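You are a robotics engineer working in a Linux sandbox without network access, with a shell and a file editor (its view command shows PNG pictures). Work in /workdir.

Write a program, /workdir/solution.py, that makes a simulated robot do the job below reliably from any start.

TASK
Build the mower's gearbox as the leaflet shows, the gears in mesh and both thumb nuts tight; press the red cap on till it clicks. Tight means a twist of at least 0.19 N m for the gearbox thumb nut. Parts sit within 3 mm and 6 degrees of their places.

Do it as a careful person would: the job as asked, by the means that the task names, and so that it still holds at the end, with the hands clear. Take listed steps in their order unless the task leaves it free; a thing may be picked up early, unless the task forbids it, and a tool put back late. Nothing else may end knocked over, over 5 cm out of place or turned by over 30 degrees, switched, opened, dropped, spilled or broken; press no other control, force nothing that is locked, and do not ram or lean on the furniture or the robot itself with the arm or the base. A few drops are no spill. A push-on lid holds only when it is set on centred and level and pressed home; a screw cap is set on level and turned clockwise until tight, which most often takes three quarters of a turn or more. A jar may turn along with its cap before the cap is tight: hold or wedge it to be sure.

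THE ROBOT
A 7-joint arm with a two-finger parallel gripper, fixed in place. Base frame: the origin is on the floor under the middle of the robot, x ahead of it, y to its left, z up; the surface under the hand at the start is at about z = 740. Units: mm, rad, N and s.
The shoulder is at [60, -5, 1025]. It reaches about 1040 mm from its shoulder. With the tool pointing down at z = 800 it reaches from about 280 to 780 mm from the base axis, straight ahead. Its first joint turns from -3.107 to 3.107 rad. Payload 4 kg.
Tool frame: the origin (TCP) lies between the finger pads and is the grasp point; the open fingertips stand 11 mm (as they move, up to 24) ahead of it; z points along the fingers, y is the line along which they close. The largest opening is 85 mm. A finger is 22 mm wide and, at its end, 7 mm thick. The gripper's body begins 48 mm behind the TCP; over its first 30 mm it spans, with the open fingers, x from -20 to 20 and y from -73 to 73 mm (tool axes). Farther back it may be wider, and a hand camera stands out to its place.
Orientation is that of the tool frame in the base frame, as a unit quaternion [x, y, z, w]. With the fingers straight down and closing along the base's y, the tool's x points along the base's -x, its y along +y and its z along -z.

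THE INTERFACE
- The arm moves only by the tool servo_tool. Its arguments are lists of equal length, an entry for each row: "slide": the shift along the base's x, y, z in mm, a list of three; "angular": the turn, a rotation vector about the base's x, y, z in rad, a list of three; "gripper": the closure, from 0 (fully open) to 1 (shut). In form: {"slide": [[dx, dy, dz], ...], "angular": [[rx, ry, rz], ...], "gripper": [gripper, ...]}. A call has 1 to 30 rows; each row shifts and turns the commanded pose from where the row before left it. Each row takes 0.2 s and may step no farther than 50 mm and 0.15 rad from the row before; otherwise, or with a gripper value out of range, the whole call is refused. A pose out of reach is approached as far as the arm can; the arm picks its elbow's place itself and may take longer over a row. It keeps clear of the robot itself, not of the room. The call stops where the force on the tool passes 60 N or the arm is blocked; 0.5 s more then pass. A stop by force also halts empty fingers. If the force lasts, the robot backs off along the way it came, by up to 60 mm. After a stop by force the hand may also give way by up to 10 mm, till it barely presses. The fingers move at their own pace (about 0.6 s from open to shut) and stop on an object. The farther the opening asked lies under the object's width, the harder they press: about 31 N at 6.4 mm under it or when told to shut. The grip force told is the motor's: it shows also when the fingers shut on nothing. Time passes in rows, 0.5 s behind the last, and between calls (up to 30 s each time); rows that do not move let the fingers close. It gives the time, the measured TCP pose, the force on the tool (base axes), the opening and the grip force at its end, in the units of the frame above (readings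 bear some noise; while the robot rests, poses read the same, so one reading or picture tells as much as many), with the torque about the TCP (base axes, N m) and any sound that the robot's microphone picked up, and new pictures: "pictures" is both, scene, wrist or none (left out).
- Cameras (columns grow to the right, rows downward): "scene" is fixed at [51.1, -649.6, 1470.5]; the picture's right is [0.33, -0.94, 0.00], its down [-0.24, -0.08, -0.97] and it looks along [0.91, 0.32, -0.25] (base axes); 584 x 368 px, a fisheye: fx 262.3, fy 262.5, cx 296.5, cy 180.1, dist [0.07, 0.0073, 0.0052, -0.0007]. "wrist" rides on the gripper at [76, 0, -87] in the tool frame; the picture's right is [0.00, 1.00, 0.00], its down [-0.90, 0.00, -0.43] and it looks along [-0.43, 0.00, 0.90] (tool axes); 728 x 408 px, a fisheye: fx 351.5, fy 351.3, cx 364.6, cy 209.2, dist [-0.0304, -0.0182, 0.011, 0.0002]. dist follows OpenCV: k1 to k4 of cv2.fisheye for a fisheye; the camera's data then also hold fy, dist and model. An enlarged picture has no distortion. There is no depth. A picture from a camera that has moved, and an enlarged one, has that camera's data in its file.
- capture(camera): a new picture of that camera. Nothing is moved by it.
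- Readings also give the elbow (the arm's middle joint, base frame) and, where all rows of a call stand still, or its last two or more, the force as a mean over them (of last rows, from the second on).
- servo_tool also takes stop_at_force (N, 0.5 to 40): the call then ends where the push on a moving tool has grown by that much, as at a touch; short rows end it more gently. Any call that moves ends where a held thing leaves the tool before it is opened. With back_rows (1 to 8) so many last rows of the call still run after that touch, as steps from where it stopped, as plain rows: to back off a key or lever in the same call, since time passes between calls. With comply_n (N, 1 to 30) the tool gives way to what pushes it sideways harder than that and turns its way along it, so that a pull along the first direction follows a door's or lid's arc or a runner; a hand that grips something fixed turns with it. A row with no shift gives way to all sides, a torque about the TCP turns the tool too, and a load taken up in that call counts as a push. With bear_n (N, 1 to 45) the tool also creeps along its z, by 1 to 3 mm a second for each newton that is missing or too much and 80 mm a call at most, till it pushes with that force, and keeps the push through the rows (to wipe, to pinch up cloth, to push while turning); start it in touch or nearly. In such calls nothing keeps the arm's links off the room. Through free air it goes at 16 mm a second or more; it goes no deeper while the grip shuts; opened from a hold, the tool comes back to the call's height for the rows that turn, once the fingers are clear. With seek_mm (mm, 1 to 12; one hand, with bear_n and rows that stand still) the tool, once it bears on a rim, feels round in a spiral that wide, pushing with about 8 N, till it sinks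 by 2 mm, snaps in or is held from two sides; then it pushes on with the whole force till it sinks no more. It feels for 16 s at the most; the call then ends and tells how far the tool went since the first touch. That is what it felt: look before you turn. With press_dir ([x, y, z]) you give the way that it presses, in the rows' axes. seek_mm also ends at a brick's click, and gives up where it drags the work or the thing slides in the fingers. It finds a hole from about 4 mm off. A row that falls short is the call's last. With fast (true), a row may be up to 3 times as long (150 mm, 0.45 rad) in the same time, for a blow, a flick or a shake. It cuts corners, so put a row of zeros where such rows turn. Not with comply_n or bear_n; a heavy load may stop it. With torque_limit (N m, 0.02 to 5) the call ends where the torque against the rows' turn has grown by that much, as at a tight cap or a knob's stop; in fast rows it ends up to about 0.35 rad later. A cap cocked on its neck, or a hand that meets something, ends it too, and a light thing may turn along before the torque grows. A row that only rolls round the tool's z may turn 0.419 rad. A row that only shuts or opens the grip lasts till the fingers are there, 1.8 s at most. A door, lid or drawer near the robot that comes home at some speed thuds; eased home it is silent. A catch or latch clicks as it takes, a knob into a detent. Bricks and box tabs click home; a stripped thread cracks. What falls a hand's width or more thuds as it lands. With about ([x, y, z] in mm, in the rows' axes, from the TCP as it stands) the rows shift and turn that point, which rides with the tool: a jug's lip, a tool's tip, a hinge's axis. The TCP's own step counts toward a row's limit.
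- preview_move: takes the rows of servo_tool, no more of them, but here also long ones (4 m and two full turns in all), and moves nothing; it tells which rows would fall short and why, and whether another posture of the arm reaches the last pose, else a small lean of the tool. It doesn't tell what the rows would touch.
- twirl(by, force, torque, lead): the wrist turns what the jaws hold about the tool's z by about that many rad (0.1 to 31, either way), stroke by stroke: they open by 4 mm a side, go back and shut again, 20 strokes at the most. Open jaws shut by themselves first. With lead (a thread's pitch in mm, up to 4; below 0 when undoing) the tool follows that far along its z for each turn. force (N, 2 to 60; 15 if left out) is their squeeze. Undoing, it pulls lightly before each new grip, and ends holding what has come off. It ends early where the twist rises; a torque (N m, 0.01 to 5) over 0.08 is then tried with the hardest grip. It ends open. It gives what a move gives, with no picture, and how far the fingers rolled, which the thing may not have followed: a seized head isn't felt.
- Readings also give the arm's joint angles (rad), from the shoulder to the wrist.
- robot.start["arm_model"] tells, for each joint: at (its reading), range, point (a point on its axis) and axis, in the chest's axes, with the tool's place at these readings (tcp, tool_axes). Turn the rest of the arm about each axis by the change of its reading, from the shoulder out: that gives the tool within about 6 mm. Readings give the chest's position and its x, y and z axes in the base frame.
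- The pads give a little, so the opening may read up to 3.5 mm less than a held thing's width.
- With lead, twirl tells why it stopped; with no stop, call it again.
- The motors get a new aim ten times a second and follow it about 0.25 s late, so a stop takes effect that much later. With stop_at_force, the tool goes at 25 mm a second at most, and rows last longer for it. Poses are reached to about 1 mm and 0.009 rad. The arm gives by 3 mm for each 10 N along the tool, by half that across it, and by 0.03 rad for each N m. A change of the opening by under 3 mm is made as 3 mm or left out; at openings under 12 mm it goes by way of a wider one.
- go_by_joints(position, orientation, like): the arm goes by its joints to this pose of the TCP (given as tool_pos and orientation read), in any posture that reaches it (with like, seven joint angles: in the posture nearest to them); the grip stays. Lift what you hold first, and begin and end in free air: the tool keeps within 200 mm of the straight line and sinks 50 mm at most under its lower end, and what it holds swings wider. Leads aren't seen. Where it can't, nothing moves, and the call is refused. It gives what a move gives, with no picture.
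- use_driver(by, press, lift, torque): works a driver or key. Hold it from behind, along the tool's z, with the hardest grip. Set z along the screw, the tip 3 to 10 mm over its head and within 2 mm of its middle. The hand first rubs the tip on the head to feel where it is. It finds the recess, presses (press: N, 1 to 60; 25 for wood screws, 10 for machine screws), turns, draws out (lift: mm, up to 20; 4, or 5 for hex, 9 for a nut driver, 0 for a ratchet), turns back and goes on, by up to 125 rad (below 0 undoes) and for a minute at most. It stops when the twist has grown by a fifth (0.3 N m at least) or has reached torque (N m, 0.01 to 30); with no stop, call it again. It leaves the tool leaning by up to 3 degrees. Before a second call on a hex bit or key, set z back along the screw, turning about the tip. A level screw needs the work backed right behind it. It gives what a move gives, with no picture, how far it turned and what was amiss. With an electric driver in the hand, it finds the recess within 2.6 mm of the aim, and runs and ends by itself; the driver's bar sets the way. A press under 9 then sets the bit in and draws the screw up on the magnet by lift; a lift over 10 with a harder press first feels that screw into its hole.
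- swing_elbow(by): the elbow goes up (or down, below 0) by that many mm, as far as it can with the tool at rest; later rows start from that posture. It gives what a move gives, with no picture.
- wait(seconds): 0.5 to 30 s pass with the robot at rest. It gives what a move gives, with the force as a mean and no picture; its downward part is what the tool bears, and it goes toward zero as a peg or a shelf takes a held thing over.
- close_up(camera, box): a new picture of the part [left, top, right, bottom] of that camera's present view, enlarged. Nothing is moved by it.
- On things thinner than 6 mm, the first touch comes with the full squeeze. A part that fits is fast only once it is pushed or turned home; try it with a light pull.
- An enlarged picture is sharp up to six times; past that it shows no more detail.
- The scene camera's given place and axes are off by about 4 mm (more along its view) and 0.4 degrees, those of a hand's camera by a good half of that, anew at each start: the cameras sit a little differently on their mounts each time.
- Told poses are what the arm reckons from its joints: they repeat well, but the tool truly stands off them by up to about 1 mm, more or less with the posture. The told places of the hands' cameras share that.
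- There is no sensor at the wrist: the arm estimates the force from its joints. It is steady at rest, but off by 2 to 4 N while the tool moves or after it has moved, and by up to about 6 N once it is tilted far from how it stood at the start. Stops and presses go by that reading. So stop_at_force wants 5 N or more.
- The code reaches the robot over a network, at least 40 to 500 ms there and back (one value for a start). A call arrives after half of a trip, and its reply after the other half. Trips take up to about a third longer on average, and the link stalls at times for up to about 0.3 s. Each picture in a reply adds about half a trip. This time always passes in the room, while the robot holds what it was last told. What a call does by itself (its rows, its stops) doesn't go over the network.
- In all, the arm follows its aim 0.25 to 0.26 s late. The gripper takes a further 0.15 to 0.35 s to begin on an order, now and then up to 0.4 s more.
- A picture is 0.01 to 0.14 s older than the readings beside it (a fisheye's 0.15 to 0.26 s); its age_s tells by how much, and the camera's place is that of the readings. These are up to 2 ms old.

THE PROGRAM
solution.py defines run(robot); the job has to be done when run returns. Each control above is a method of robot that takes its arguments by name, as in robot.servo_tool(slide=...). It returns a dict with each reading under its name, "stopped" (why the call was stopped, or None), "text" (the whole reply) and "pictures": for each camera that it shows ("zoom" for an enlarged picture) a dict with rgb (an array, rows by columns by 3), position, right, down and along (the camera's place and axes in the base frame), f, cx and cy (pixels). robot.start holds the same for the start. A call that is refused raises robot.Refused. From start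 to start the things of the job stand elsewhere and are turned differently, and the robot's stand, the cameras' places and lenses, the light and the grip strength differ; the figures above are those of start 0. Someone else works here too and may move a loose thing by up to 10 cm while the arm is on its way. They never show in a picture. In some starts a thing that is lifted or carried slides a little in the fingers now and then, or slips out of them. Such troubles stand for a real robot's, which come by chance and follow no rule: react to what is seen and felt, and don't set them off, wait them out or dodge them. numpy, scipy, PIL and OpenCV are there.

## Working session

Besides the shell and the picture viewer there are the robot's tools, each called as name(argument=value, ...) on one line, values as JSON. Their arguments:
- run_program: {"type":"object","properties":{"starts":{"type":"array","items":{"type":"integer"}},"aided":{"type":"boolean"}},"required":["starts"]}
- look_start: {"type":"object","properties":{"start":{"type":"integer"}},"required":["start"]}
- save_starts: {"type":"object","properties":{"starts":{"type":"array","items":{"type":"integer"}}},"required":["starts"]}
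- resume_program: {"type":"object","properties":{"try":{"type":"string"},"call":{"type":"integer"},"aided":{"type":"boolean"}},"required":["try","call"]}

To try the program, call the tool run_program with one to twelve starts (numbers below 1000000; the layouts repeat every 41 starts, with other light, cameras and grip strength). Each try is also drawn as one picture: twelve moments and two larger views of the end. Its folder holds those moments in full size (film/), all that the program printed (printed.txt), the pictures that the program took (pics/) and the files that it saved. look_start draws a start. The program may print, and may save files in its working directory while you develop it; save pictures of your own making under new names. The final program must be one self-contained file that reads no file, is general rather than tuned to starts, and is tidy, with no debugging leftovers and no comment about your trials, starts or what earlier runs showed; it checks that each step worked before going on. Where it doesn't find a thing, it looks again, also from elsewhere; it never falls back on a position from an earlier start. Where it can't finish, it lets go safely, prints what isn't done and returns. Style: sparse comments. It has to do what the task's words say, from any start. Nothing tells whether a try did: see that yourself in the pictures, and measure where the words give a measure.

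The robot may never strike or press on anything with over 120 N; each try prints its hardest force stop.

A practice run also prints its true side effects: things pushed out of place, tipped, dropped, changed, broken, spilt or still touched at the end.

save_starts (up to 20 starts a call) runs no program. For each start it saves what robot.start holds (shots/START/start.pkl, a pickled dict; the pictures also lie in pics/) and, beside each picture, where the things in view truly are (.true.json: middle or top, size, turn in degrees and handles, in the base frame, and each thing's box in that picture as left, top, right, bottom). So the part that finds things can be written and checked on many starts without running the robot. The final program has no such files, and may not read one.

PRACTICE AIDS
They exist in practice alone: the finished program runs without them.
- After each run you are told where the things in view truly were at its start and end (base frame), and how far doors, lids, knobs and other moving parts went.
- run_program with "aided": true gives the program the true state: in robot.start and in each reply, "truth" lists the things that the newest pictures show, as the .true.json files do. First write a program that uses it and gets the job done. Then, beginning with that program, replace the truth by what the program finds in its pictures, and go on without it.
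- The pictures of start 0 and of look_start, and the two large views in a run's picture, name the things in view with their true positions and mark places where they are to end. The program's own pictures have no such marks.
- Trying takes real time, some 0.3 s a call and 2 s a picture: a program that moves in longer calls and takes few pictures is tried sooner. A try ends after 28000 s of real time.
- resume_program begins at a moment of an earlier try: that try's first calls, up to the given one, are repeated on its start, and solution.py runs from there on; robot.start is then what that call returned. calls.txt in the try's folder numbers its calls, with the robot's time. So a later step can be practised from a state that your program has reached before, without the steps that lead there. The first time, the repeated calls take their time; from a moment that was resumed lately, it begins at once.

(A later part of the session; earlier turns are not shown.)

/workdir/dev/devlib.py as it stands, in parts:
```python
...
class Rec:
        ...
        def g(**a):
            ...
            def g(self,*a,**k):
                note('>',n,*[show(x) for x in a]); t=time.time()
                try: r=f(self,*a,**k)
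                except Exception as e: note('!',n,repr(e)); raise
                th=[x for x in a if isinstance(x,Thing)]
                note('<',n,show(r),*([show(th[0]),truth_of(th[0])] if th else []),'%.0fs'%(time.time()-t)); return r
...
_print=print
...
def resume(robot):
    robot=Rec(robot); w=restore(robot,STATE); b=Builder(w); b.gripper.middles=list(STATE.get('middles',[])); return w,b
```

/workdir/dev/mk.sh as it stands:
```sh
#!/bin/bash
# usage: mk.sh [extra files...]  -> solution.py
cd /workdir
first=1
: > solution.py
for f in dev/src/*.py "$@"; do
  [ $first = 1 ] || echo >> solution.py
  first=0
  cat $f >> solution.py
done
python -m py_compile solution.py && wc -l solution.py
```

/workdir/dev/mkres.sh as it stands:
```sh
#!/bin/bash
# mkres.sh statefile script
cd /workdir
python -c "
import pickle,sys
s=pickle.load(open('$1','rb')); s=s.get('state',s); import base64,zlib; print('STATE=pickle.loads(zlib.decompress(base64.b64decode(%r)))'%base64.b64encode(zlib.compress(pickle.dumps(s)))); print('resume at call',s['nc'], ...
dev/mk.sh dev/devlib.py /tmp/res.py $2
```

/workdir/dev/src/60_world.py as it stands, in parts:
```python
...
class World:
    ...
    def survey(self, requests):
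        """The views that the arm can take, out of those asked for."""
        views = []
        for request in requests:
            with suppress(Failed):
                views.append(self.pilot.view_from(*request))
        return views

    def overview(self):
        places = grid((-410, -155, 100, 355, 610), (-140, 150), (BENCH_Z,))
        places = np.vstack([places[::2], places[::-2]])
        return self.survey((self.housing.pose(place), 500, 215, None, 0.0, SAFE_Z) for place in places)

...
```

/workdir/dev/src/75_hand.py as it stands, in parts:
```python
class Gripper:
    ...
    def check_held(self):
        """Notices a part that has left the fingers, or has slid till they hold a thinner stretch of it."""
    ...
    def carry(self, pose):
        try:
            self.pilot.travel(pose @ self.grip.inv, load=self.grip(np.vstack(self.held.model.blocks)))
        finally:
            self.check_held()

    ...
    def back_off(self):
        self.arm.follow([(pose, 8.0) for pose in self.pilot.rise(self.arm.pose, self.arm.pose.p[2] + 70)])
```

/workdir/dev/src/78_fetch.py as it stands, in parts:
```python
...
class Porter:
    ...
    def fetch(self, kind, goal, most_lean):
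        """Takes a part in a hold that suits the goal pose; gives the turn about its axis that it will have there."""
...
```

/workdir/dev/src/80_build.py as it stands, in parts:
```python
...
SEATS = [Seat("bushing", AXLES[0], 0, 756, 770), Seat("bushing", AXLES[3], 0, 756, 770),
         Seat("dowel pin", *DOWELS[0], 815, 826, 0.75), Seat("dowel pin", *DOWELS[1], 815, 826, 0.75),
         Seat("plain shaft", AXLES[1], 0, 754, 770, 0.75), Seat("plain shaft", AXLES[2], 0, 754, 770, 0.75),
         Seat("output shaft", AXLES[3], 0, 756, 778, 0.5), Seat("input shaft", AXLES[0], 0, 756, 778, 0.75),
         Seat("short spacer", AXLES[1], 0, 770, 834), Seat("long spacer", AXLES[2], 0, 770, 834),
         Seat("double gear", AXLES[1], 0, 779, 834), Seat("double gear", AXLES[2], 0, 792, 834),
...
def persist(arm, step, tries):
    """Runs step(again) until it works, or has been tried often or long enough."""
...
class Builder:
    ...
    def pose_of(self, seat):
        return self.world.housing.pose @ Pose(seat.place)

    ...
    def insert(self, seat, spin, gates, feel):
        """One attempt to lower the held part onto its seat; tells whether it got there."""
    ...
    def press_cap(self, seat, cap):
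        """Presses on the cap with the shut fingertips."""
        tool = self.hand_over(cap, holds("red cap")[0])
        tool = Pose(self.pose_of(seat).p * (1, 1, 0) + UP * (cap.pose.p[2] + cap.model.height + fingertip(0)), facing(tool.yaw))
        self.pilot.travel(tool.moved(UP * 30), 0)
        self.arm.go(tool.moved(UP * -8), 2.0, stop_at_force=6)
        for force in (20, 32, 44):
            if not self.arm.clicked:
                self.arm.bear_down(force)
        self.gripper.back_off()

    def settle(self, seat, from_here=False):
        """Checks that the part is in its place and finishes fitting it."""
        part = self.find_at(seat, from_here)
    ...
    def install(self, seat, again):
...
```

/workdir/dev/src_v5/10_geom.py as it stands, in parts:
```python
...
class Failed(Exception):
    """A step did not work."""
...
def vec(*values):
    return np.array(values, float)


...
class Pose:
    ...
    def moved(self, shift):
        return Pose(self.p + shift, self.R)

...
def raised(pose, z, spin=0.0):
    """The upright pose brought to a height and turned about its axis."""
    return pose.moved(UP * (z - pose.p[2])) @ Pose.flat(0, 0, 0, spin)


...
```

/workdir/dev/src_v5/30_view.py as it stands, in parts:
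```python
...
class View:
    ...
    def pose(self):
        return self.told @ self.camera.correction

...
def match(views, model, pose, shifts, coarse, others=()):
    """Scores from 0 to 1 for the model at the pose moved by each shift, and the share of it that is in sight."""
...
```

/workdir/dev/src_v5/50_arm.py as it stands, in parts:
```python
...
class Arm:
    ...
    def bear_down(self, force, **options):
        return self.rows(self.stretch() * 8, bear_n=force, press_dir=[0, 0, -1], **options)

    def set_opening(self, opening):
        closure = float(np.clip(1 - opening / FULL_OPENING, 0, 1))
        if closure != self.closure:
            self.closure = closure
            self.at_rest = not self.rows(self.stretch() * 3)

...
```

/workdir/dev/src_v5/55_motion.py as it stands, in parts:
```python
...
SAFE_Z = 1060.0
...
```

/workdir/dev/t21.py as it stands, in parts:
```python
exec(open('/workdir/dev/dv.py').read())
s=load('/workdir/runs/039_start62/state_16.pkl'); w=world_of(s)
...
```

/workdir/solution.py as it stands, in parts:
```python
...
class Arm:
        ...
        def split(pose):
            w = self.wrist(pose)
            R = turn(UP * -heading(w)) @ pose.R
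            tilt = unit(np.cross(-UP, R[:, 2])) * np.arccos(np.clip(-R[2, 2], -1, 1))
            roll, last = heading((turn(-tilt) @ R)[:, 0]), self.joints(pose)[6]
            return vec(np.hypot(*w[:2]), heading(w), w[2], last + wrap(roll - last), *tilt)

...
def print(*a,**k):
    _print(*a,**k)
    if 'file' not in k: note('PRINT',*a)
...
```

run_program(starts=[63,103], aided=true)

```text
start 63: the program ran to its end; ended at 2343 s after 1008 calls; force stops 0; side effects: none; picture: runs/041_start63/film.png
truly, at the start (base frame, mm): bronze bushing middle [321.0, 507.0, 751.0], turned -10.0 degrees; plain shaft middle [575.0, 120.0, 788.0], turned -34.0 degrees; dowel pin middle [412.0, 306.0, 762.0], turned 106.0 degrees; bronze bushing middle [120.0, 633.0, 751.0], turned 18.0 degrees; plain shaft middle [610.0, 96.0, 788.0], turned -34.0 degrees; dowel pin middle [772.0, 74.0, 754.0], turned -124.0 degrees; short spacer middle [219.0, 425.0, 744.0], turned -67.0 degrees; double gear middle [158.0, 535.0, 752.0], turned -32.0 degrees; long spacer middle [431.0, 670.0, 751.0], turned 105.0 degrees; long spacer middle [32.0, 510.0, 751.0], turned -36.0 degrees; double gear middle [76.0, 442.0, 752.0], turned -38.0 degrees; short spacer middle [350.0, 627.0, 744.0], turned 169.0 degrees; input shaft middle [610.0, -108.0, 794.0], turned -39.0 degrees; output shaft middle [739.0, 173.0, 780.0], turned -49.0 degrees; bronze gear middle [511.0, -2.0, 749.0], turned -132.0 degrees; gearbox cover middle [315.0, 226.0, 752.0], turned -58.0 degrees
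truly, at the end (base frame, mm): plain shaft middle [460.0, 347.0, 794.0], turned -79.0 degrees; dowel pin middle [598.0, 294.0, 829.0], turned 58.0 degrees; plain shaft middle [502.0, 304.0, 794.0], turned -79.0 degrees; dowel pin middle [402.0, 318.0, 829.0], turned -170.0 degrees; output shaft middle [544.0, 262.0, 796.0], turned -63.0 degrees; gearbox cover middle [488.0, 318.0, 838.0], turned -45.0 degrees; belt pulley middle [418.0, 389.0, 845.0], turned 89.0 degrees; gearbox thumb nut middle [384.0, 422.0, 847.0], turned 103.0 degrees; gearbox thumb nut middle [592.0, 214.0, 847.0], turned -57.0 degrees; red shaft cap middle [418.0, 389.0, 862.0], turned -151.0 degrees; gearbox leaflet middle [631.0, 462.0, 873.0], turned -48.0 degrees
Trouble: the dowel pin slipped out of the fingers.
The gearbox is built.
calls 1008 views 208 real 1333 MB 396

start 103: the program ran to its end; ended at 3028 s after 1167 calls; force stops 0; side effects: none; picture: runs/041_start103/film.png
truly, at the start (base frame, mm): bronze bushing middle [412.0, 644.0, 751.0], turned -40.0 degrees; plain shaft middle [642.0, 201.0, 788.0], turned -45.0 degrees; bronze bushing middle [486.0, 517.0, 751.0], turned 108.0 degrees; plain shaft middle [673.0, 171.0, 788.0], turned -45.0 degrees; dowel pin middle [807.0, 159.0, 754.0], turned 77.0 degrees; short spacer middle [347.0, 612.0, 744.0], turned 6.0 degrees; double gear middle [89.0, 699.0, 752.0], turned 88.0 degrees; long spacer middle [117.0, 556.0, 751.0], turned 100.0 degrees; long spacer middle [307.0, 424.0, 751.0], turned -50.0 degrees; double gear middle [230.0, 633.0, 752.0], turned 43.0 degrees; short spacer middle [207.0, 409.0, 744.0], turned -20.0 degrees; input shaft middle [676.0, 410.0, 773.0], turned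 -30.0 degrees; output shaft middle [577.0, 243.0, 788.0], turned -166.0 degrees; bronze gear middle [579.0, 32.0, 749.0], turned -141.0 degrees; gearbox cover middle [392.0, 225.0, 752.0], turned -45.0 degrees; belt pulley middle [821.0, 295.0, 749.0], turned -156.0 degrees
truly, at the end (base frame, mm): plain shaft middle [460.0, 418.0, 794.0], turned -90.0 degrees; dowel pin middle [598.0, 365.0, 829.0], turned 119.0 degrees; plain shaft middle [502.0, 375.0, 794.0], turned -91.0 degrees; dowel pin middle [402.0, 388.0, 829.0], turned 16.0 degrees; output shaft middle [545.0, 332.0, 796.0], turned -89.0 degrees; gearbox cover middle [488.0, 389.0, 838.0], turned -45.0 degrees; belt pulley middle [418.0, 460.0, 845.0], turned 136.0 degrees; gearbox thumb nut middle [592.0, 285.0, 847.0], turned 13.0 degrees; gearbox thumb nut middle [384.0, 493.0, 847.0], turned -69.0 degrees; red shaft cap middle [418.0, 460.0, 862.0], turned 49.0 degrees; gearbox leaflet middle [670.0, 568.0, 873.0], turned -44.0 degrees
The gearbox is built.
calls 1167 views 237 real 1709 MB 358
```

```bash
cd /workdir && dev/mk.sh && (python -m pyflakes solution.py 2>&1 | head) ; python - <<'E'
import ast,re,collections
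src=open('/workdir/solution.py').read(); t=ast.parse(src)
words=collections.Counter(re.findall(r'[A-Za-z_]\w*',src))
defs=set()
for n in ast.walk(t):
    if isinstance(n,(ast.FunctionDef,ast.ClassDef)): defs.add(n.name)
    if isinstance(n,ast.Name) and isinstance(n.ctx,ast.Store): defs.add(n.id)
    if isinstance(n,ast.Attribute) and isinstance(n.ctx,ast.Store): defs.add(n.attr)
    if isinstance(n,ast.arg): defs.add(n.arg)
    if isinstance(n,(ast.Import,ast.ImportFrom)): defs|={(a.asname or a.name) for a in n.names}
print('once:',[d for d in defs if words[d]<2])
print('max line',max(map(len,src.split('\n'))), 'comments',sum('#' in l for l in src.split('\n')))
E
grep -n "#" solution.py | cut -c1-150; grep -n -i -E "open\(|truth|debug|trial|start [0-9]|print\(" solution.py | cut -c1-160; head -30 solution.py
```

```text
2410 solution.py
python3.13: No module named pyflakes
once: ['__matmul__']
max line 139 comments 11
19:# ---------------------------------------------------------------- geometry
172:# ---------------------------------------------------------------- part models
178:    clarity = 1.0  # how much of its outline shows in a good picture; polish and teeth lower it
497:# ---------------------------------------------------------------- the hand
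502:FREE_SIGHT = 0.25  # a line of sight that passes well clear of the fingers, in rad from the tool's z
570:# ---------------------------------------------------------------- pictures
872:# ---------------------------------------------------------------- the arm
1148:# ---------------------------------------------------------------- what is on the bench
1637:# ---------------------------------------------------------------- holding parts
1639:# The stretches of each part's axis that the pads may take; the first one is for fitting it.
2114:# ---------------------------------------------------------------- the build
2148:            print(f"Trouble: {trouble}.")
2407:        print("The gearbox is built.")
2409:        print(f"Stopped, as {trouble}. Not fitted: {', '.join(seat.kind for seat in to_do)}.")
"""Builds the mower gearbox as its leaflet shows, guided by the hand camera."""
import re
from contextlib import suppress
from functools import cached_property, lru_cache, partial

import cv2
import numpy as np
from scipy.spatial.transform import Rotation

PI = np.pi
EX, EY, UP = np.eye(3)
BENCH_Z, PLATE_Z, FLOOR_Z, RIM_Z = 740.0, 748.0, 770.0, 826.0


class Failed(Exception):
    """A step did not work."""


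# ---------------------------------------------------------------- geometry

def vec(*values):
    return np.array(values, float)


def unit(v):
    return v / (np.linalg.norm(v, axis=-1, keepdims=True) + 1e-12)


def wrap(angle, period=2 * PI):
    return (angle + period / 2) % period - period / 2
```

run_program(starts=[30,31,32,33,34,35])

```text
start 30: the program ran to its end; ended at 1939 s after 732 calls; force stops 0; side effects: none; picture: runs/042_start30/film.png
truly, at the start (base frame, mm): bronze bushing middle [682.0, 389.0, 751.0], turned -24.0 degrees; plain shaft middle [496.0, -201.0, 788.0], turned -95.0 degrees; dowel pin middle [682.0, -318.0, 754.0], turned 54.0 degrees; bronze bushing middle [607.0, 521.0, 751.0], turned 114.0 degrees; plain shaft middle [493.0, -244.0, 788.0], turned -95.0 degrees; dowel pin middle [317.0, -171.0, 754.0], turned 95.0 degrees; short spacer middle [659.0, 220.0, 744.0], turned -55.0 degrees; double gear middle [468.0, 390.0, 752.0], turned 178.0 degrees; long spacer middle [319.0, 440.0, 751.0], turned 116.0 degrees; long spacer middle [613.0, 23.0, 751.0], turned 147.0 degrees; double gear middle [347.0, 300.0, 752.0], turned 91.0 degrees; short spacer middle [538.0, 216.0, 744.0], turned -89.0 degrees; input shaft middle [422.0, -446.0, 794.0], turned -65.0 degrees; output shaft middle [365.0, -377.0, 780.0], turned 13.0 degrees; bronze gear middle [345.0, -239.0, 749.0], turned -90.0 degrees; gearbox cover middle [359.0, 50.0, 752.0], turned -86.0 degrees
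truly, at the end (base frame, mm): plain shaft middle [520.0, 70.0, 794.0], turned 146.0 degrees; dowel pin middle [581.0, -65.0, 829.0], turned -53.0 degrees; plain shaft middle [520.0, 10.0, 794.0], turned 176.0 degrees; dowel pin middle [459.0, 90.0, 829.0], turned 35.0 degrees; output shaft middle [521.0, -51.0, 796.0], turned -60.0 degrees; gearbox cover middle [520.0, 30.0, 838.0], turned -90.0 degrees; belt pulley middle [520.0, 130.0, 845.0], turned -37.0 degrees; gearbox thumb nut middle [520.0, -117.0, 847.0], turned 78.0 degrees; gearbox thumb nut middle [520.0, 177.0, 847.0], turned 62.0 degrees; red shaft cap middle [520.0, 130.0, 862.0], turned 136.0 degrees; gearbox leaflet middle [787.0, -20.0, 873.0], turned -90.0 degrees
The gearbox is built.

start 31: the program ran to its end; ended at 1840 s after 780 calls; force stops 0; side effects: none; picture: runs/042_start31/film.png
truly, at the start (base frame, mm): bronze bushing middle [95.0, 418.0, 751.0], turned -36.0 degrees; plain shaft middle [591.0, 275.0, 788.0], turned -43.0 degrees; dowel pin middle [614.0, 394.0, 754.0], turned -77.0 degrees; bronze bushing middle [254.0, 794.0, 751.0], turned 144.0 degrees; plain shaft middle [622.0, 245.0, 788.0], turned -43.0 degrees; dowel pin middle [620.0, 33.0, 754.0], turned 14.0 degrees; short spacer middle [51.0, 530.0, 744.0], turned -127.0 degrees; double gear middle [153.0, 561.0, 752.0], turned 124.0 degrees; long spacer middle [237.0, 691.0, 751.0], turned 1.0 degrees; long spacer middle [311.0, 565.0, 751.0], turned 119.0 degrees; double gear middle [-2.0, 668.0, 752.0], turned 47.0 degrees; input shaft middle [531.0, -25.0, 794.0], turned -135.0 degrees; output shaft middle [728.0, 48.0, 751.0], turned -10.0 degrees; bronze gear middle [494.0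, 80.0, 749.0], turned 147.0 degrees; gearbox cover middle [287.0, 275.0, 752.0], turned -43.0 degrees; belt pulley middle [738.0, 259.0, 749.0], turned -132.0 degrees
truly, at the end (base frame, mm): plain shaft middle [389.0, 417.0, 794.0], turned -87.0 degrees; dowel pin middle [332.0, 388.0, 829.0], turned -122.0 degrees; plain shaft middle [431.0, 375.0, 794.0], turned -87.0 degrees; dowel pin middle [528.0, 365.0, 829.0], turned -31.0 degrees; output shaft middle [474.0, 332.0, 796.0], turned -18.0 degrees; gearbox cover middle [417.0, 389.0, 838.0], turned -45.0 degrees; belt pulley middle [346.0, 459.0, 845.0], turned -179.0 degrees; gearbox thumb nut middle [521.0, 285.0, 847.0], turned -66.0 degrees; gearbox thumb nut middle [313.0, 493.0, 847.0], turned -67.0 degrees; red shaft cap middle [346.0, 459.0, 862.0], turned 120.0 degrees; gearbox leaflet middle [581.0, 624.0, 873.0], turned -39.0 degrees
The gearbox is built.

start 32: the program ran to its end; ended at 2053 s after 866 calls; force stops 0; side effects: none; picture: runs/042_start32/film.png
truly, at the start (base frame, mm): bronze bushing middle [279.0, 799.0, 751.0], turned 34.0 degrees; plain shaft middle [563.0, 288.0, 788.0], turned -47.0 degrees; dowel pin middle [445.0, 98.0, 754.0], turned -157.0 degrees; bronze bushing middle [159.0, 488.0, 751.0], turned 136.0 degrees; plain shaft middle [593.0, 257.0, 788.0], turned -47.0 degrees; dowel pin middle [375.0, 416.0, 762.0], turned -8.0 degrees; short spacer middle [243.0, 549.0, 744.0], turned 19.0 degrees; double gear middle [173.0, 873.0, 752.0], turned -42.0 degrees; long spacer middle [360.0, 670.0, 751.0], turned -52.0 degrees; long spacer middle [501.0, 563.0, 751.0], turned -22.0 degrees; double gear middle [52.0, 728.0,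 752.0], turned -101.0 degrees; short spacer middle [149.0, 564.0, 744.0], turned -118.0 degrees; input shaft middle [676.0, 353.0, 794.0], turned 51.0 degrees; output shaft middle [608.0, -30.0, 780.0], turned 6.0 degrees; bronze gear middle [502.0, 151.0, 749.0], turned 48.0 degrees; gearbox cover middle [297.0, 340.0, 752.0], turned -45.0 degrees
truly, at the end (base frame, mm): plain shaft middle [389.0, 488.0, 794.0], turned -92.0 degrees; dowel pin middle [332.0, 459.0, 829.0], turned 158.0 degrees; plain shaft middle [432.0, 445.0, 794.0], turned -101.0 degrees; dowel pin middle [527.0, 436.0, 829.0], turned -17.0 degrees; output shaft middle [474.0, 403.0, 796.0], turned -25.0 degrees; gearbox cover middle [417.0, 459.0, 838.0], turned -45.0 degrees; belt pulley middle [346.0, 530.0, 845.0], turned -26.0 degrees; gearbox thumb nut middle [313.0, 564.0, 847.0], turned -75.0 degrees; gearbox thumb nut middle [521.0, 356.0, 847.0], turned 115.0 degrees; red shaft cap middle [346.0, 531.0, 862.0], turned 67.0 degrees; gearbox leaflet middle [663.0, 603.0, 873.0], turned -45.0 degrees
Trouble: the double gear slipped out of the fingers.
The gearbox is built.

start 33: the program ran to its end; ended at 1748 s after 732 calls; force stops 0; side effects: none; picture: runs/042_start33/film.png
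truly, at the start (base frame, mm): bronze bushing middle [330.0, 424.0, 751.0], turned -173.0 degrees; plain shaft middle [702.0, 168.0, 788.0], turned -47.0 degrees; bronze bushing middle [290.0, 613.0, 751.0], turned 140.0 degrees; plain shaft middle [731.0, 136.0, 788.0], turned -47.0 degrees; dowel pin middle [619.0, -29.0, 754.0], turned -45.0 degrees; double gear middle [362.0, 548.0, 752.0], turned 96.0 degrees; long spacer middle [100.0, 467.0, 751.0], turned 9.0 degrees; double gear middle [152.0, 528.0, 752.0], turned 52.0 degrees; short spacer middle [278.0, 454.0, 744.0], turned 106.0 degrees; input shaft middle [670.0, -61.0, 794.0], turned -45.0 degrees; output shaft middle [577.0, 208.0, 788.0], turned -12.0 degrees; bronze gear middle [578.0, 50.0, 749.0], turned -55.0 degrees; gearbox cover middle [410.0, 219.0, 752.0], turned -43.0 degrees; belt pulley middle [887.0, 179.0, 749.0], turned -27.0 degrees; gearbox thumb nut middle [212.0, 442.0, 752.0], turned 12.0 degrees; gearbox thumb nut middle [205.0, 333.0, 752.0], turned -63.0 degrees
truly, at the end (base frame, mm): plain shaft middle [495.0, 382.0, 794.0], turned -92.0 degrees; dowel pin middle [438.0, 353.0, 829.0], turned -82.0 degrees; plain shaft middle [537.0, 339.0, 794.0], turned -148.0 degrees; dowel pin middle [634.0, 330.0, 829.0], turned -99.0 degrees; output shaft middle [580.0, 297.0, 796.0], turned 64.0 degrees; gearbox cover middle [523.0, 354.0, 838.0], turned -45.0 degrees; belt pulley middle [453.0, 425.0, 845.0], turned -90.0 degrees; gearbox thumb nut middle [627.0, 250.0, 847.0], turned -63.0 degrees; gearbox thumb nut middle [419.0, 458.0, 847.0], turned 104.0 degrees; red shaft cap middle [453.0, 424.0, 862.0], turned -168.0 degrees; gearbox leaflet middle [714.0, 554.0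, 873.0], turned -39.0 degrees
The gearbox is built.

start 34: the program ran to its end; ended at 2078 s after 788 calls; force stops 0; side effects: none; picture: runs/042_start34/film.png
truly, at the start (base frame, mm): bronze bushing middle [409.0, 100.0, 751.0], turned 150.0 degrees; plain shaft middle [488.0, -343.0, 788.0], turned -89.0 degrees; bronze bushing middle [396.0, 289.0, 751.0], turned -97.0 degrees; plain shaft middle [489.0, -386.0, 788.0], turned -89.0 degrees; dowel pin middle [462.0, -605.0, 754.0], turned 108.0 degrees; short spacer middle [629.0, 117.0, 744.0], turned -26.0 degrees; double gear middle [488.0, 259.0, 752.0], turned 95.0 degrees; long spacer middle [356.0, 100.0, 751.0], turned -90.0 degrees; long spacer middle [487.0, 135.0, 751.0], turned -36.0 degrees; double gear middle [287.0, 186.0, 752.0], turned -95.0 degrees; short spacer middle [335.0, 278.0, 744.0], turned -123.0 degrees; input shaft middle [448.0, -651.0, 794.0], turned 83.0 degrees; output shaft middle [560.0, -557.0, 780.0], turned -92.0 degrees; bronze gear middle [324.0, -417.0, 749.0], turned 27.0 degrees; gearbox cover middle [368.0, -117.0, 752.0], turned 87.0 degrees; belt pulley middle [573.0, -441.0, 749.0], turned 127.0 degrees
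truly, at the end (base frame, mm): plain shaft middle [520.0, -80.0, 794.0], turned 137.0 degrees; dowel pin middle [459.0, -60.0, 829.0], turned -27.0 degrees; plain shaft middle [520.0, -140.0, 794.0], turned -178.0 degrees; dowel pin middle [581.0, -215.0, 829.0], turned -73.0 degrees; output shaft middle [520.0, -200.0, 796.0], turned -136.0 degrees; gearbox cover middle [520.0, -120.0, 838.0], turned -90.0 degrees; belt pulley middle [520.0, -20.0, 845.0], turned 54.0 degrees; gearbox thumb nut middle [520.0, 27.0, 847.0], turned 55.0 degrees; gearbox thumb nut middle [520.0, -267.0, 847.0], turned -50.0 degrees; red shaft cap middle [520.0, -20.0, 862.0], turned 123.0 degrees; gearbox leaflet middle [810.0, -182.0, 873.0], turned -90.0 degrees
Trouble: the long spacer is no longer where it was.
Trouble: the thumb nut slipped out of the fingers.
The gearbox is built.

start 35: the program ran to its end; ended at 1719 s after 711 calls; force stops 0; side effects: none; picture: runs/042_start35/film.png
truly, at the start (base frame, mm): bronze bushing middle [636.0, 171.0, 751.0], turned 163.0 degrees; plain shaft middle [487.0, -387.0, 788.0], turned -91.0 degrees; dowel pin middle [635.0, -313.0, 754.0], turned 127.0 degrees; bronze bushing middle [582.0, 186.0, 751.0], turned 111.0 degrees; plain shaft middle [486.0, -430.0, 788.0], turned -91.0 degrees; dowel pin middle [513.0, -559.0, 754.0], turned -45.0 degrees; short spacer middle [672.0, 114.0, 744.0], turned -144.0 degrees; double gear middle [570.0, 307.0, 752.0], turned 105.0 degrees; long spacer middle [622.0, -132.0, 751.0], turned 98.0 degrees; long spacer middle [573.0, 39.0, 751.0], turned -173.0 degrees; double gear middle [411.0, 323.0, 752.0], turned 0.0 degrees; short spacer middle [384.0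, 55.0, 744.0], turned 68.0 degrees; input shaft middle [587.0, -470.0, 794.0], turned 142.0 degrees; output shaft middle [633.0, -346.0, 780.0], turned 82.0 degrees; bronze gear middle [341.0, -469.0, 749.0], turned -113.0 degrees; gearbox cover middle [372.0, -158.0, 752.0], turned -96.0 degrees
truly, at the end (base frame, mm): plain shaft middle [520.0, -131.0, 794.0], turned 134.0 degrees; dowel pin middle [459.0, -110.0, 829.0], turned -39.0 degrees; plain shaft middle [520.0, -190.0, 794.0], turned 178.0 degrees; dowel pin middle [581.0, -265.0, 829.0], turned -135.0 degrees; output shaft middle [520.0, -250.0, 796.0], turned 6.0 degrees; gearbox cover middle [520.0, -170.0, 838.0], turned -90.0 degrees; belt pulley middle [520.0, -70.0, 845.0], turned 101.0 degrees; gearbox thumb nut middle [520.0, -23.0, 847.0], turned 61.0 degrees; gearbox thumb nut middle [520.0, -317.0, 847.0], turned 69.0 degrees; red shaft cap middle [520.0, -70.0, 862.0], turned -120.0 degrees; gearbox leaflet middle [798.0, -150.0, 873.0], turned -91.0 degrees
The gearbox is built.
```

```bash
cd /workdir; cp solution.py dev/final_v1.py; ls runs/042_start30; head -5 runs/042_start30/calls.txt | cut -c1-200; grep -n -i twirl runs/042_start30/calls.txt | cut -c1-300; tail -12 runs/042_start30/calls.txt | cut -c1-200
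```

```text
calls.txt
film
film.png
pics
printed.txt
solution.py
1 1.4 s servo_tool
2 2.6 s swing_elbow
3 8.6 s servo_tool
4 10.2 s servo_tool
5 10.5 s close_up
605:605 1340.6 s twirl
606:606 1399.9 s twirl
607:607 1449.1 s twirl
608:608 1484.3 s twirl
609:609 1496.4 s twirl
661:661 1651.3 s twirl
662:662 1700.9 s twirl
663:663 1759.3 s twirl
664:664 1785.0 s twirl
665:665 1797.8 s twirl
721 1917.5 s servo_tool
722 1917.8 s close_up
723 1919.6 s servo_tool
724 1922.4 s servo_tool
725 1924.8 s servo_tool
726 1926.8 s servo_tool
727 1929.4 s servo_tool
728 1930.8 s wait
729 1931.1 s close_up
730 1934.1 s servo_tool
731 1936.3 s servo_tool
732 1938.9 s servo_tool
```

View /workdir/runs/042_start32/film.png

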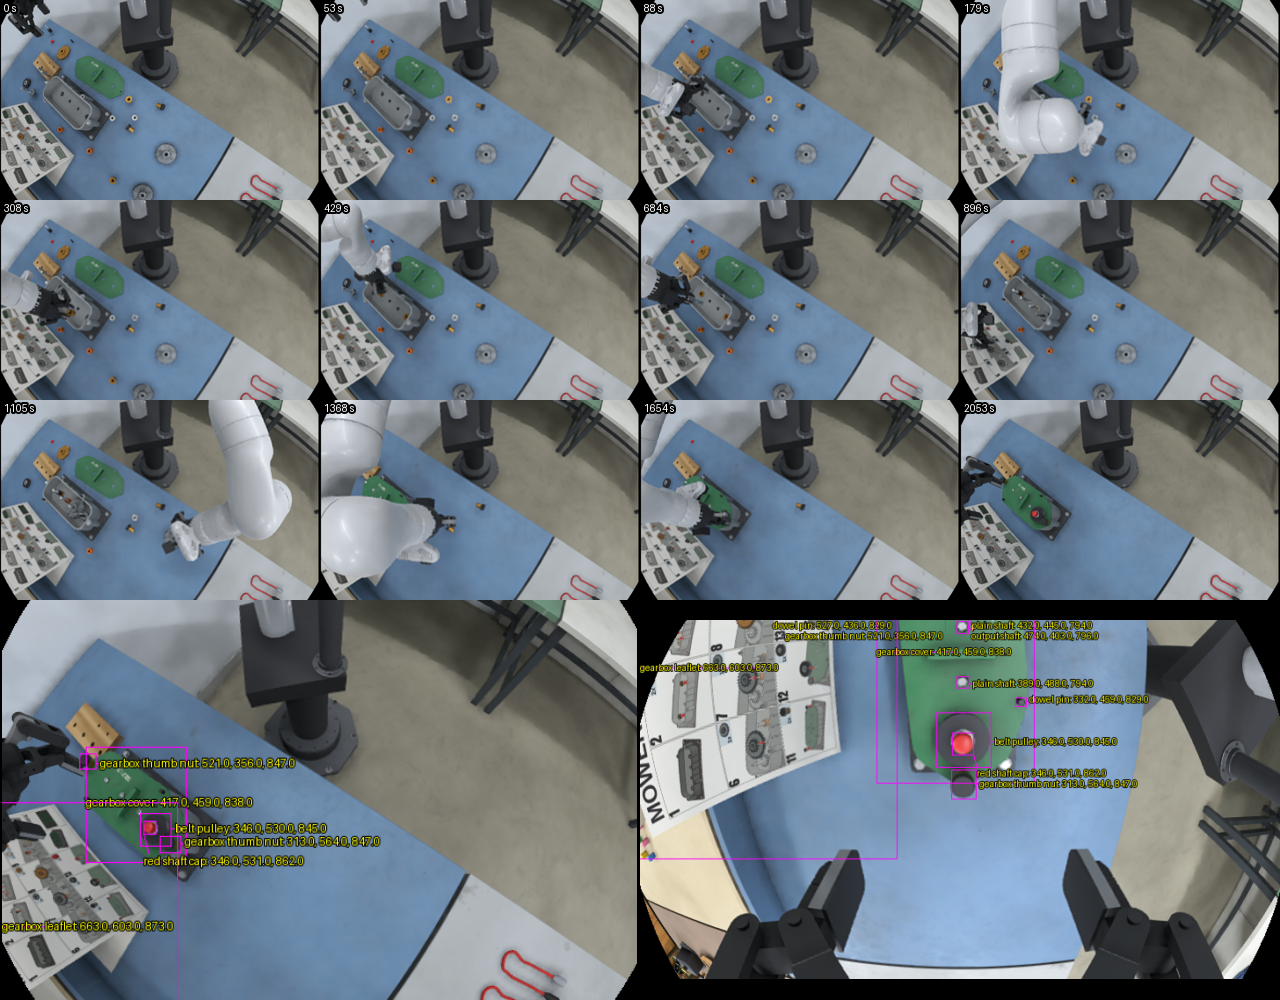

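```bash
cd /workdir && for d in runs/03[3458]_* runs/041_*; do grep -q "gearbox is built" $d/log.txt || continue; echo "$(basename $d) cap: $(awk '/===== 19/{f=1} f' $d/log.txt | grep -o 'heard: [a-z, ]*' | tr '\n' ';') nuts: $(grep twirl $d/log.txt | grep -o -E 'torque asked|at about [0-9.]+ N m' | tr '\n' ';')"; done; grep twirl runs/041_start63/log.txt | tail -3 | cut -c1-520; awk '/===== 19/{f=1} f' runs/041_start63/log.txt | grep heard | cut -c1-330
```

```text
033_start25 cap: heard: snap ; nuts: torque asked;torque asked;torque asked;torque asked;
033_start26 cap: heard: snap; nuts: torque asked;torque asked;torque asked;torque asked;
033_start27 cap: heard: snap; nuts: torque asked;torque asked;torque asked;torque asked;
033_start28 cap: heard: snap; nuts: torque asked;torque asked;torque asked;torque asked;
033_start29 cap: heard: snap; nuts: torque asked;torque asked;torque asked;torque asked;
034_start11 cap: heard: snap; nuts: torque asked;torque asked;torque asked;torque asked;
034_start12 cap: heard: snap; nuts: torque asked;torque asked;torque asked;torque asked;
034_start22 cap: heard: snap; nuts: torque asked;torque asked;torque asked;torque asked;
034_start6 cap: heard: snap; nuts: torque asked;torque asked;torque asked;torque asked;
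034_start7 cap: heard: snap; nuts: torque asked;torque asked;torque asked;torque asked;
034_start8 cap: heard: snap; nuts: torque asked;torque asked;torque asked;torque asked;
035_start41 cap: heard: snap; nuts: torque asked;torque asked;torque asked;torque asked;
035_start42 cap: heard: snap; nuts: torque asked;torque asked;torque asked;torque asked;
035_start43 cap: heard: snap; nuts: torque asked;torque asked;torque asked;torque asked;
035_start44 cap: heard: snap; nuts: torque asked;torque asked;torque asked;torque asked;
035_start46 cap: heard: snap; nuts: torque asked;torque asked;torque asked;torque asked;
038_start52 cap: heard: snap; nuts: torque asked;torque asked;torque asked;torque asked;
038_start53 cap: heard: snap; nuts: torque asked;torque asked;torque asked;torque asked;
038_start54 cap: heard: snap; nuts: torque asked;torque asked;torque asked;torque asked;
038_start55 cap: heard: snap; nuts: torque asked;torque asked;torque asked;torque asked;
038_start56 cap: heard: snap; nuts: torque asked;torque asked;torque asked;torque asked;
038_start57 cap: heard: snap; nuts: torque asked;torque asked;torque asked;torque asked;
041_start103 cap: heard: snap; nuts: torque asked;torque asked;torque asked;torque asked;
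041_start63 cap: heard: snap; nuts: torque asked;torque asked;torque asked;torque asked;
  #908 t2144 twirl {'by': 12, 'force': 20, 'torque': 0.3, 'lead': 1.25} -> [246.4  -0.1 876.6] F [-2.1, -0.2, 2.1] T [0.45, -0.27, 0.06] w 38.4 0.0 mean force: [-2.2, -0.19, 2.02] | fingers rolled: 12.008 | strokes: 5
  #909 t2169 twirl {'by': 12, 'force': 20, 'torque': 0.3, 'lead': 1.25} -> [246.9  -0.2 877.4] F [-1.3, 0.9, 0.4] T [0.06, -0.03, -0.12] w 38.4 0.1 mean force: [-1.2, 0.91, 0.42] | fingers rolled: 1.833 | strokes: 3 | stopped: the twist at the wrist rose to the torque asked for
  #910 t2181 twirl {'by': 12, 'force': 20, 'torque': 0.3, 'lead': 1.25} -> [246.4  -0.1 877.6] F [-2.0, 0.1, 1.3] T [0.26, -0.12, 0.09] w 38.4 0.0 mean force: [-2.02, 0.17, 1.34] | fingers rolled: 0.017 | strokes: 2 | stopped: the twist at the wrist rose to the torque asked for
  #1001 t2330 8 rows [0. 0. 0.] [0. 0. 0.] g1.00 {'bear_n': 22, 'press_dir': [0, 0, -1]} -> [ -0.5   0.4 878.3] F [-6.1, -4.6, 22.0] T [0.36, 0.1, -0.04] w 19.8 36.6 mean force: [-5.32, -4.05, 18.87] | joints allow a turn about the tool's z of: [2.269, -5.411] | heard: snap
```

```bash
cd /workdir && python - <<'E'
import sys; sys.path.insert(0,'/workdir/dev'); from ed import *
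B='dev/src/80_build.py'
sub(B,"""                self.arm.bear_down(force)
        self.gripper.back_off()
""","""                self.arm.bear_down(force)
        self.gripper.back_off()
        if not self.arm.clicked:
            raise Failed("the red cap did not click")
""")
E
python - <<'E'
import glob,re,numpy as np
for f in sorted(glob.glob('/workdir/runs/0[234]*/log.txt')):
    L=open(f).read().split('\n'); last=None; lost=None; drop=False
    for l in L:
        m=re.match(r'\s*#\d+ t(\d+) (\d+) rows \[(.*?)\].*?g(\S+).*?-> \[(.*?)\].* w ([\d.]+) ([\d.]+)',l)
        if l.startswith('> take'): last=None; lost=None; drop=False
        if l.startswith('DROP'): drop=True
        if m:
            p=np.array(m[5].split(),float)
            if last is None and m[4]=='1.00' and float(m[6])>3: last=(int(m[1]),p)
            elif last and lost is None and m[4]=='1.00' and (float(m[6])<1 or 'left the tool' in l): lost=(int(m[1]),p,'left' in l)
        if 'PRINT Trouble' in l and 'slipped' in l and last and lost and not drop:
            print(f[14:-8],l[19:-28],'dt',lost[0]-last[0],'dxy %.0f dz %.0f'%(np.linalg.norm((lost[1]-last[1])[:2]),lost[1][2]-last[1][2]),lost[2]); last=None
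E
grep -n "^def match" -A62 dev/src/30_view.py
```

```text
020_start0 dowel pin dt 3 dxy 10 dz 130 True
021_start0 cover dt 2 dxy 1 dz 25 True
021_start0 pulley dt 4 dxy 141 dz 165 True
021_start10 short spacer dt 3 dxy 1 dz 25 True
022_start7 dowel pin dt 4 dxy 265 dz 130 True
022_start9 output shaft dt 5 dxy 194 dz 109 True
029_start7 dowel pin dt 5 dxy 3 dz 130 True
030_start17 thumb nut dt 15 dxy 104 dz 23 True
030_start9 pulley dt 4 dxy 12 dz 164 True
031_start19 bushing dt 4 dxy 1 dz 123 True
031_start19 thumb nut dt 7 dxy 91 dz 47 True
031_start19 thumb nut dt 3 dxy 7 dz 84 True
031_start21 input shaft dt 2 dxy 0 dz 25 True
031_start21 thumb nut dt 3 dxy 0 dz 128 True
031_start21 pulley dt 4 dxy 18 dz 165 True
033_start25 bushing dt 2 dxy 0 dz 26 True
033_start25 thumb nut dt 13 dxy 139 dz 95 True
033_start29 thumb nut dt 3 dxy 0 dz 123 True
034_start7 bushing dt 2 dxy 1 dz 125 True
035_start45 plain shaft dt 8 dxy 256 dz 130 True
038_start54 thumb nut dt 2 dxy 1 dz 24 True
038_start54 thumb nut dt 2 dxy 1 dz 25 True
038_start54 pulley dt 2 dxy 0 dz 25 True
038_start55 thumb nut dt 3 dxy 31 dz 98 True
039_start58 thumb nut dt 7 dxy 226 dz 60 True
039_start59 dowel pin dt 6 dxy 166 dz 165 True
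039_start59 thumb nut dt 3 dxy 0 dz 77 True
039_start59 thumb nut dt 4 dxy 23 dz 73 True
039_start61 double gear dt 1 dxy 1 dz 26 True
039_start64 input shaft dt 2 dxy 0 dz 26 True
039_start64 thumb nut dt 8 dxy 175 dz 51 True
039_start64 pulley dt 4 dxy 35 dz 164 True
040_start59 thumb nut dt 3 dxy 1 dz 78 True
040_start59 thumb nut dt 4 dxy 21 dz 75 True
041_start63 dowel pin dt 2 dxy 0 dz 25 True
215:def match(views, model, pose, shifts, coarse, others=()):
216-    """Scores from 0 to 1 for the model at the pose moved by each shift, and the share of it that is in sight."""
217-    sums, counts, whole = np.zeros((2, len(shifts))), np.zeros((2, 1)), 0
218-    moves = (shifts - shifts.mean(0)).astype(np.float32)
219-    pose = pose.moved(shifts.mean(0))
220-    for view in views:
221-        if not view.inside(view.project(pose(model.centre)), -model.size / 3 * view.scale(pose.p + model.centre)):
222-            continue
223-        camera = view.pose
224-        P, T, S, colour = model.marks(pose.inv(camera.p))
225-        whole = max(whole, len(P))
226-        points = pose(np.vstack([P, S]))
227-        show = view.shows(points, others)
228-        q = ((points[show] - camera.p) @ camera.R).astype(np.float32) + (moves @ camera.R.astype(np.float32))[:, None]
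229-        uv = q[..., :2] * (np.float32(view.f) / np.maximum(q[..., 2:], 1)) + view.middle.astype(np.float32)
230-        inside, n = view.inside(uv), show[:len(P)].sum()
231-        _, normal = view.trace(points[show][:n], T[show[:len(P)]] @ pose.R.T)
232-        doubled = np.c_[normal[:, 0] ** 2 - normal[:, 1] ** 2, 2 * normal[:, 0] * normal[:, 1]].astype(np.float32)
233-        field = view.field(view.pixels(uv[:, :n]), 0.5 * coarse * view.scale(pose(model.centre)))
234-        sums[0] += np.einsum("ijk,jk,ij->i", field, doubled, inside[:, :n])
235-        sums[1] += np.sum(view.likeness[view.pixels(uv[:, n:], 2), colour[show[len(P):]]] * inside[:, n:], 1) / 255
236-        counts += [[n], [show.sum() - n]]
237-    edges, colours = sums / (counts + [[0.1 * whole + 1], [1]])
238-    return np.maximum(edges, 0) * (0.3 + 0.7 * colours) / model.clarity, counts[0, 0] / max(whole, 1)
239-
240-
241-def visible_edges(model, others=(), step=None):
242-    def edges(view, pose):
243-        P, T = model.edges(pose.inv(view.eye), step or max(model.size / 90, 0.8))
244-        show = view.shows(pose(P), others)
245-        return P[show], T[show]
246-    return edges
247-
248-
249-def refine(views, model, pose, spread, reach, others=()):
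250-    """The pose fitted to the pictures from up to reach mm away; spread is in mm and rad, in the base's axes."""
251-    centre = pose(model.centre)
252-    pixels = reach * max(view.scale(centre) for view in views)
253-    reaches = np.geomspace(max(pixels, 3.0), 2.0, 4 + (pixels > 12) + (pixels > 24))
254-
255-    def place(x):
256-        return pose.turned(x[3:], centre).moved(x[:3])
257-
258-    return place(fit(views, visible_edges(model, others), place, np.zeros(6), spread, reaches)[0])
259-
260-
261-def score(views, model, pose, others=()):
262-    distance = min((np.linalg.norm(view.eye - pose(model.centre)) for view in views), default=0)
263-    value, in_sight = match(views, model, pose, np.zeros((1, 3)), max(0.8, distance / 280), others)
264-    return value[0], in_sight
265-
266-
267-def search(views, model, poses, shifts, coarse, others=(), spread=FLAT, tries=3, ground=None):
268-    """The best (score, pose) among the poses, each moved by each shift and the likeliest ones refined."""
269-    rough = []
270-    for pose in poses:
271-        free = shifts[ground.clears(pose(model.kernel), shifts)] if ground else shifts
272-        if len(free):
273-            values, _ = match(views, model, pose, free, coarse, others)
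274-            rough.append((values.max(), pose.moved(free[values.argmax()])))
275-    rough.sort(key=lambda r: -r[0])
276-    fine = [refine(views, model, pose, spread, 1.5 * coarse, others) for value, pose in rough[:tries] if value > 0.08]
277-    return max([(score(views, model, pose, others)[0], pose) for pose in fine], key=lambda r: r[0], default=(0.0, poses[0]))
```

```bash
cd /workdir && cat > dev/p11.py <<'E'
import signal
def _alarm(*a): _print('TIME CAP'); raise SystemExit
signal.signal(signal.SIGALRM,_alarm); signal.alarm(600)
def run(robot):
    w,b=resume(robot); seat=SEATS[15]; g=b.gripper
    b.porter.fetch('cover', b.pose_of(seat), .5); b.tried=seat
    goal=raised(b.pose_of(seat), 915); start=g.carried
    g.carry(goal.moved((start.p-goal.p)*(1,1,0)*FRAC+w.housing.pose.R@vec(DU,0,0)))
    w.arm.set_opening(30); w.arm.set_opening(0)
    try: g.check_held()
    except Lost: pass
    if LOOK:
        g.back_off(); H=w.housing.pose
        w.survey([(H((100,-60,740)),400,170)])
        w.survey((H((u,-30,800)),450,230,None,0.0,SAFE_Z) for u in (-50,100,250)); w.overview()
        return
    try: persist(w.arm,lambda again:b.install(seat,True),3)
    except Failed as e: print(e)
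E
cat > dev/mk11.sh <<'E'
#!/bin/bash
# mk11.sh state FRAC DU LOOK
cd /workdir; (cat dev/p11.py; echo "FRAC,DU,LOOK=$2,$3,$4") > /tmp/p11.py; dev/mkres.sh $1 /tmp/p11.py
E
chmod +x dev/mk11.sh; dev/mk11.sh runs/041_start63/state_15.pkl 0.45 0 1
```

```text
2546 solution.py
resume at call 779
```

```bash
cd /workdir && grep -H "STATE 15" runs/03[458]_*/log.txt | sort -k4 -n | head -3; dev/mk11.sh $(dirname $(grep -H "STATE 15" runs/038_*/log.txt | sort -k4 -n | head -1 | cut -d: -f1))/state_15.pkl 0.45 0 1;  grep -H "STATE 15" runs/038_*/log.txt | sort -k4 -n | head -1
```

```text
runs/038_start52/log.txt:STATE 15 call 490
runs/035_start41/log.txt:STATE 15 call 496
runs/034_start11/log.txt:STATE 15 call 508
2546 solution.py
runs/038_start52/log.txt:STATE 15 call 490resume at call 490
```

resume_program(try="038_start52", call=490, aided=true)

```text
start 52: the program ran to its end; ended at 1099 s after 73 calls; force stops 0; side effects: none; picture: runs/043_start52/film.png
truly, at the start (base frame, mm): bronze bushing middle [144.0, 591.0, 751.0], turned -169.0 degrees; plain shaft middle [575.0, 227.0, 788.0], turned -41.0 degrees; dowel pin middle [583.0, -53.0, 754.0], turned -55.0 degrees; bronze bushing middle [451.0, 622.0, 751.0], turned -158.0 degrees; plain shaft middle [608.0, 199.0, 788.0], turned -41.0 degrees; dowel pin middle [712.0, 191.0, 754.0], turned -129.0 degrees; short spacer middle [141.0, 493.0, 744.0], turned -113.0 degrees; double gear middle [271.0, 753.0, 752.0], turned -162.0 degrees; long spacer middle [154.0, 441.0, 751.0], turned -144.0 degrees; long spacer middle [190.0, 522.0, 751.0], turned -11.0 degrees; double gear middle [35.0, 575.0, 752.0], turned 132.0 degrees; short spacer middle [306.0, 588.0, 744.0], turned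 -103.0 degrees; input shaft middle [727.0, 3.0, 794.0], turned -24.0 degrees; output shaft middle [636.0, 264.0, 780.0], turned -113.0 degrees; bronze gear middle [486.0, 128.0, 749.0], turned 40.0 degrees; gearbox cover middle [322.0, 313.0, 752.0], turned 138.0 degrees
truly, at the end (base frame, mm): plain shaft middle [424.0, 453.0, 794.0], turned -85.0 degrees; dowel pin middle [563.0, 400.0, 829.0], turned -101.0 degrees; plain shaft middle [467.0, 410.0, 794.0], turned -86.0 degrees; dowel pin middle [367.0, 423.0, 829.0], turned -167.0 degrees; short spacer middle [467.0, 410.0, 820.0], turned -155.0 degrees; double gear middle [424.0, 453.0, 791.0], turned -85.0 degrees; long spacer middle [424.0, 453.0, 814.0], turned 171.0 degrees; double gear middle [467.0, 410.0, 804.0], turned 62.0 degrees; input shaft middle [382.0, 495.0, 810.0], turned -70.0 degrees; output shaft middle [509.0, 368.0, 796.0], turned -144.0 degrees; bronze gear middle [509.0, 368.0, 814.0], turned -27.0 degrees; gearbox cover middle [298.0, 268.0, 754.0], turned 51.0 degrees; belt pulley middle [569.0, 52.0, 749.0], turned 35.0 degrees; gearbox thumb nut middle [26.0, 705.0, 752.0], turned 75.0 degrees; gearbox thumb nut middle [451.0, 760.0, 752.0], turned 125.0 degrees; red shaft cap middle [524.0, -7.0, 747.0], turned -64.0 degrees
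```

View /workdir/runs/043_start52/film.png

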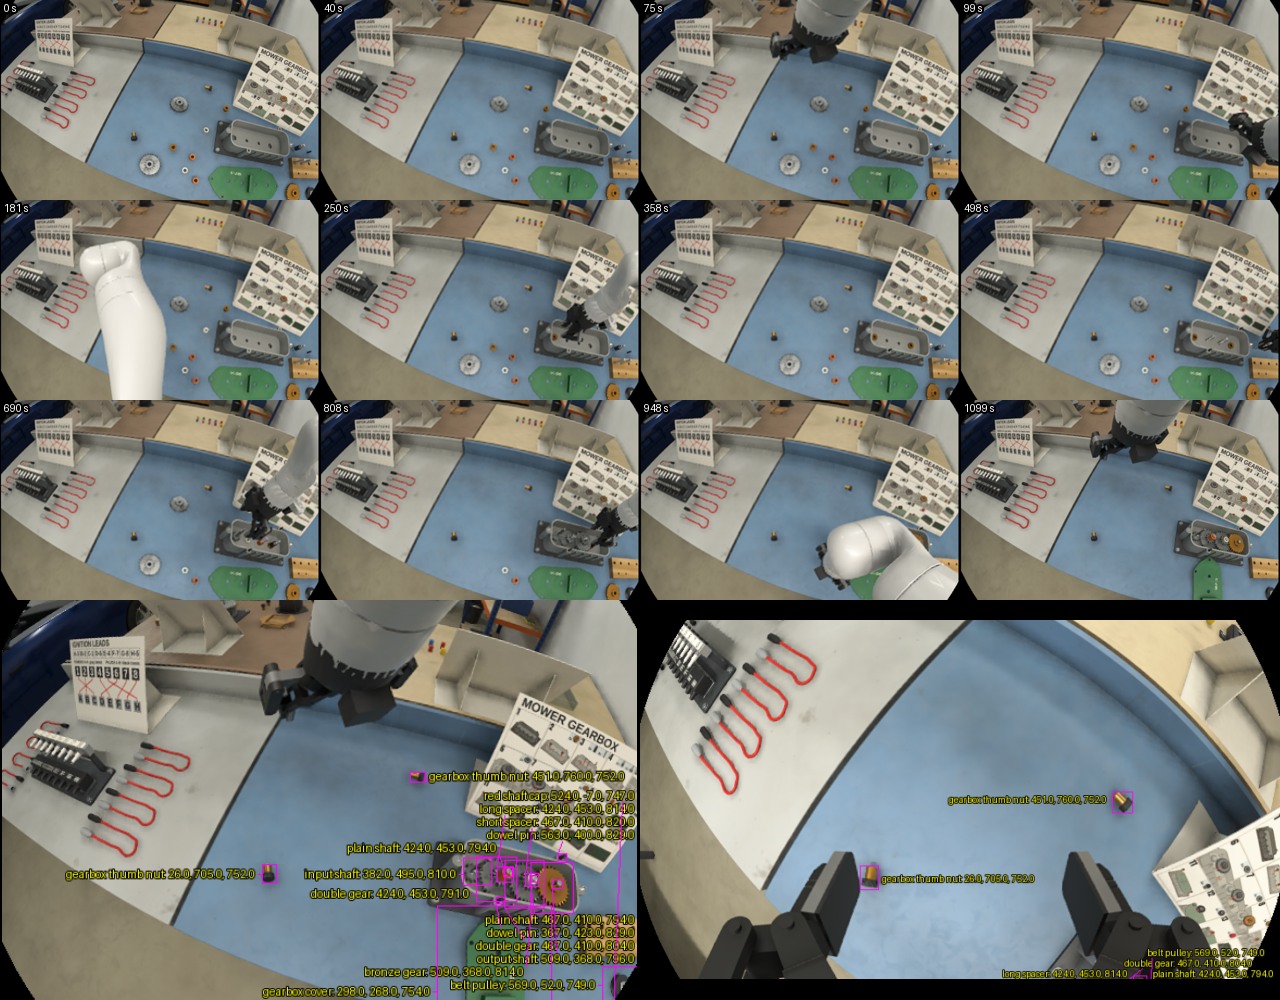

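```bash
cd /workdir && sed -i 's/(start.p-goal.p)/(start(HANDLE)-goal(HANDLE))/' dev/p11.py && dev/mk11.sh runs/038_start52/state_15.pkl 0.2 0 1
```

```text
2546 solution.pyresume at call 490
```

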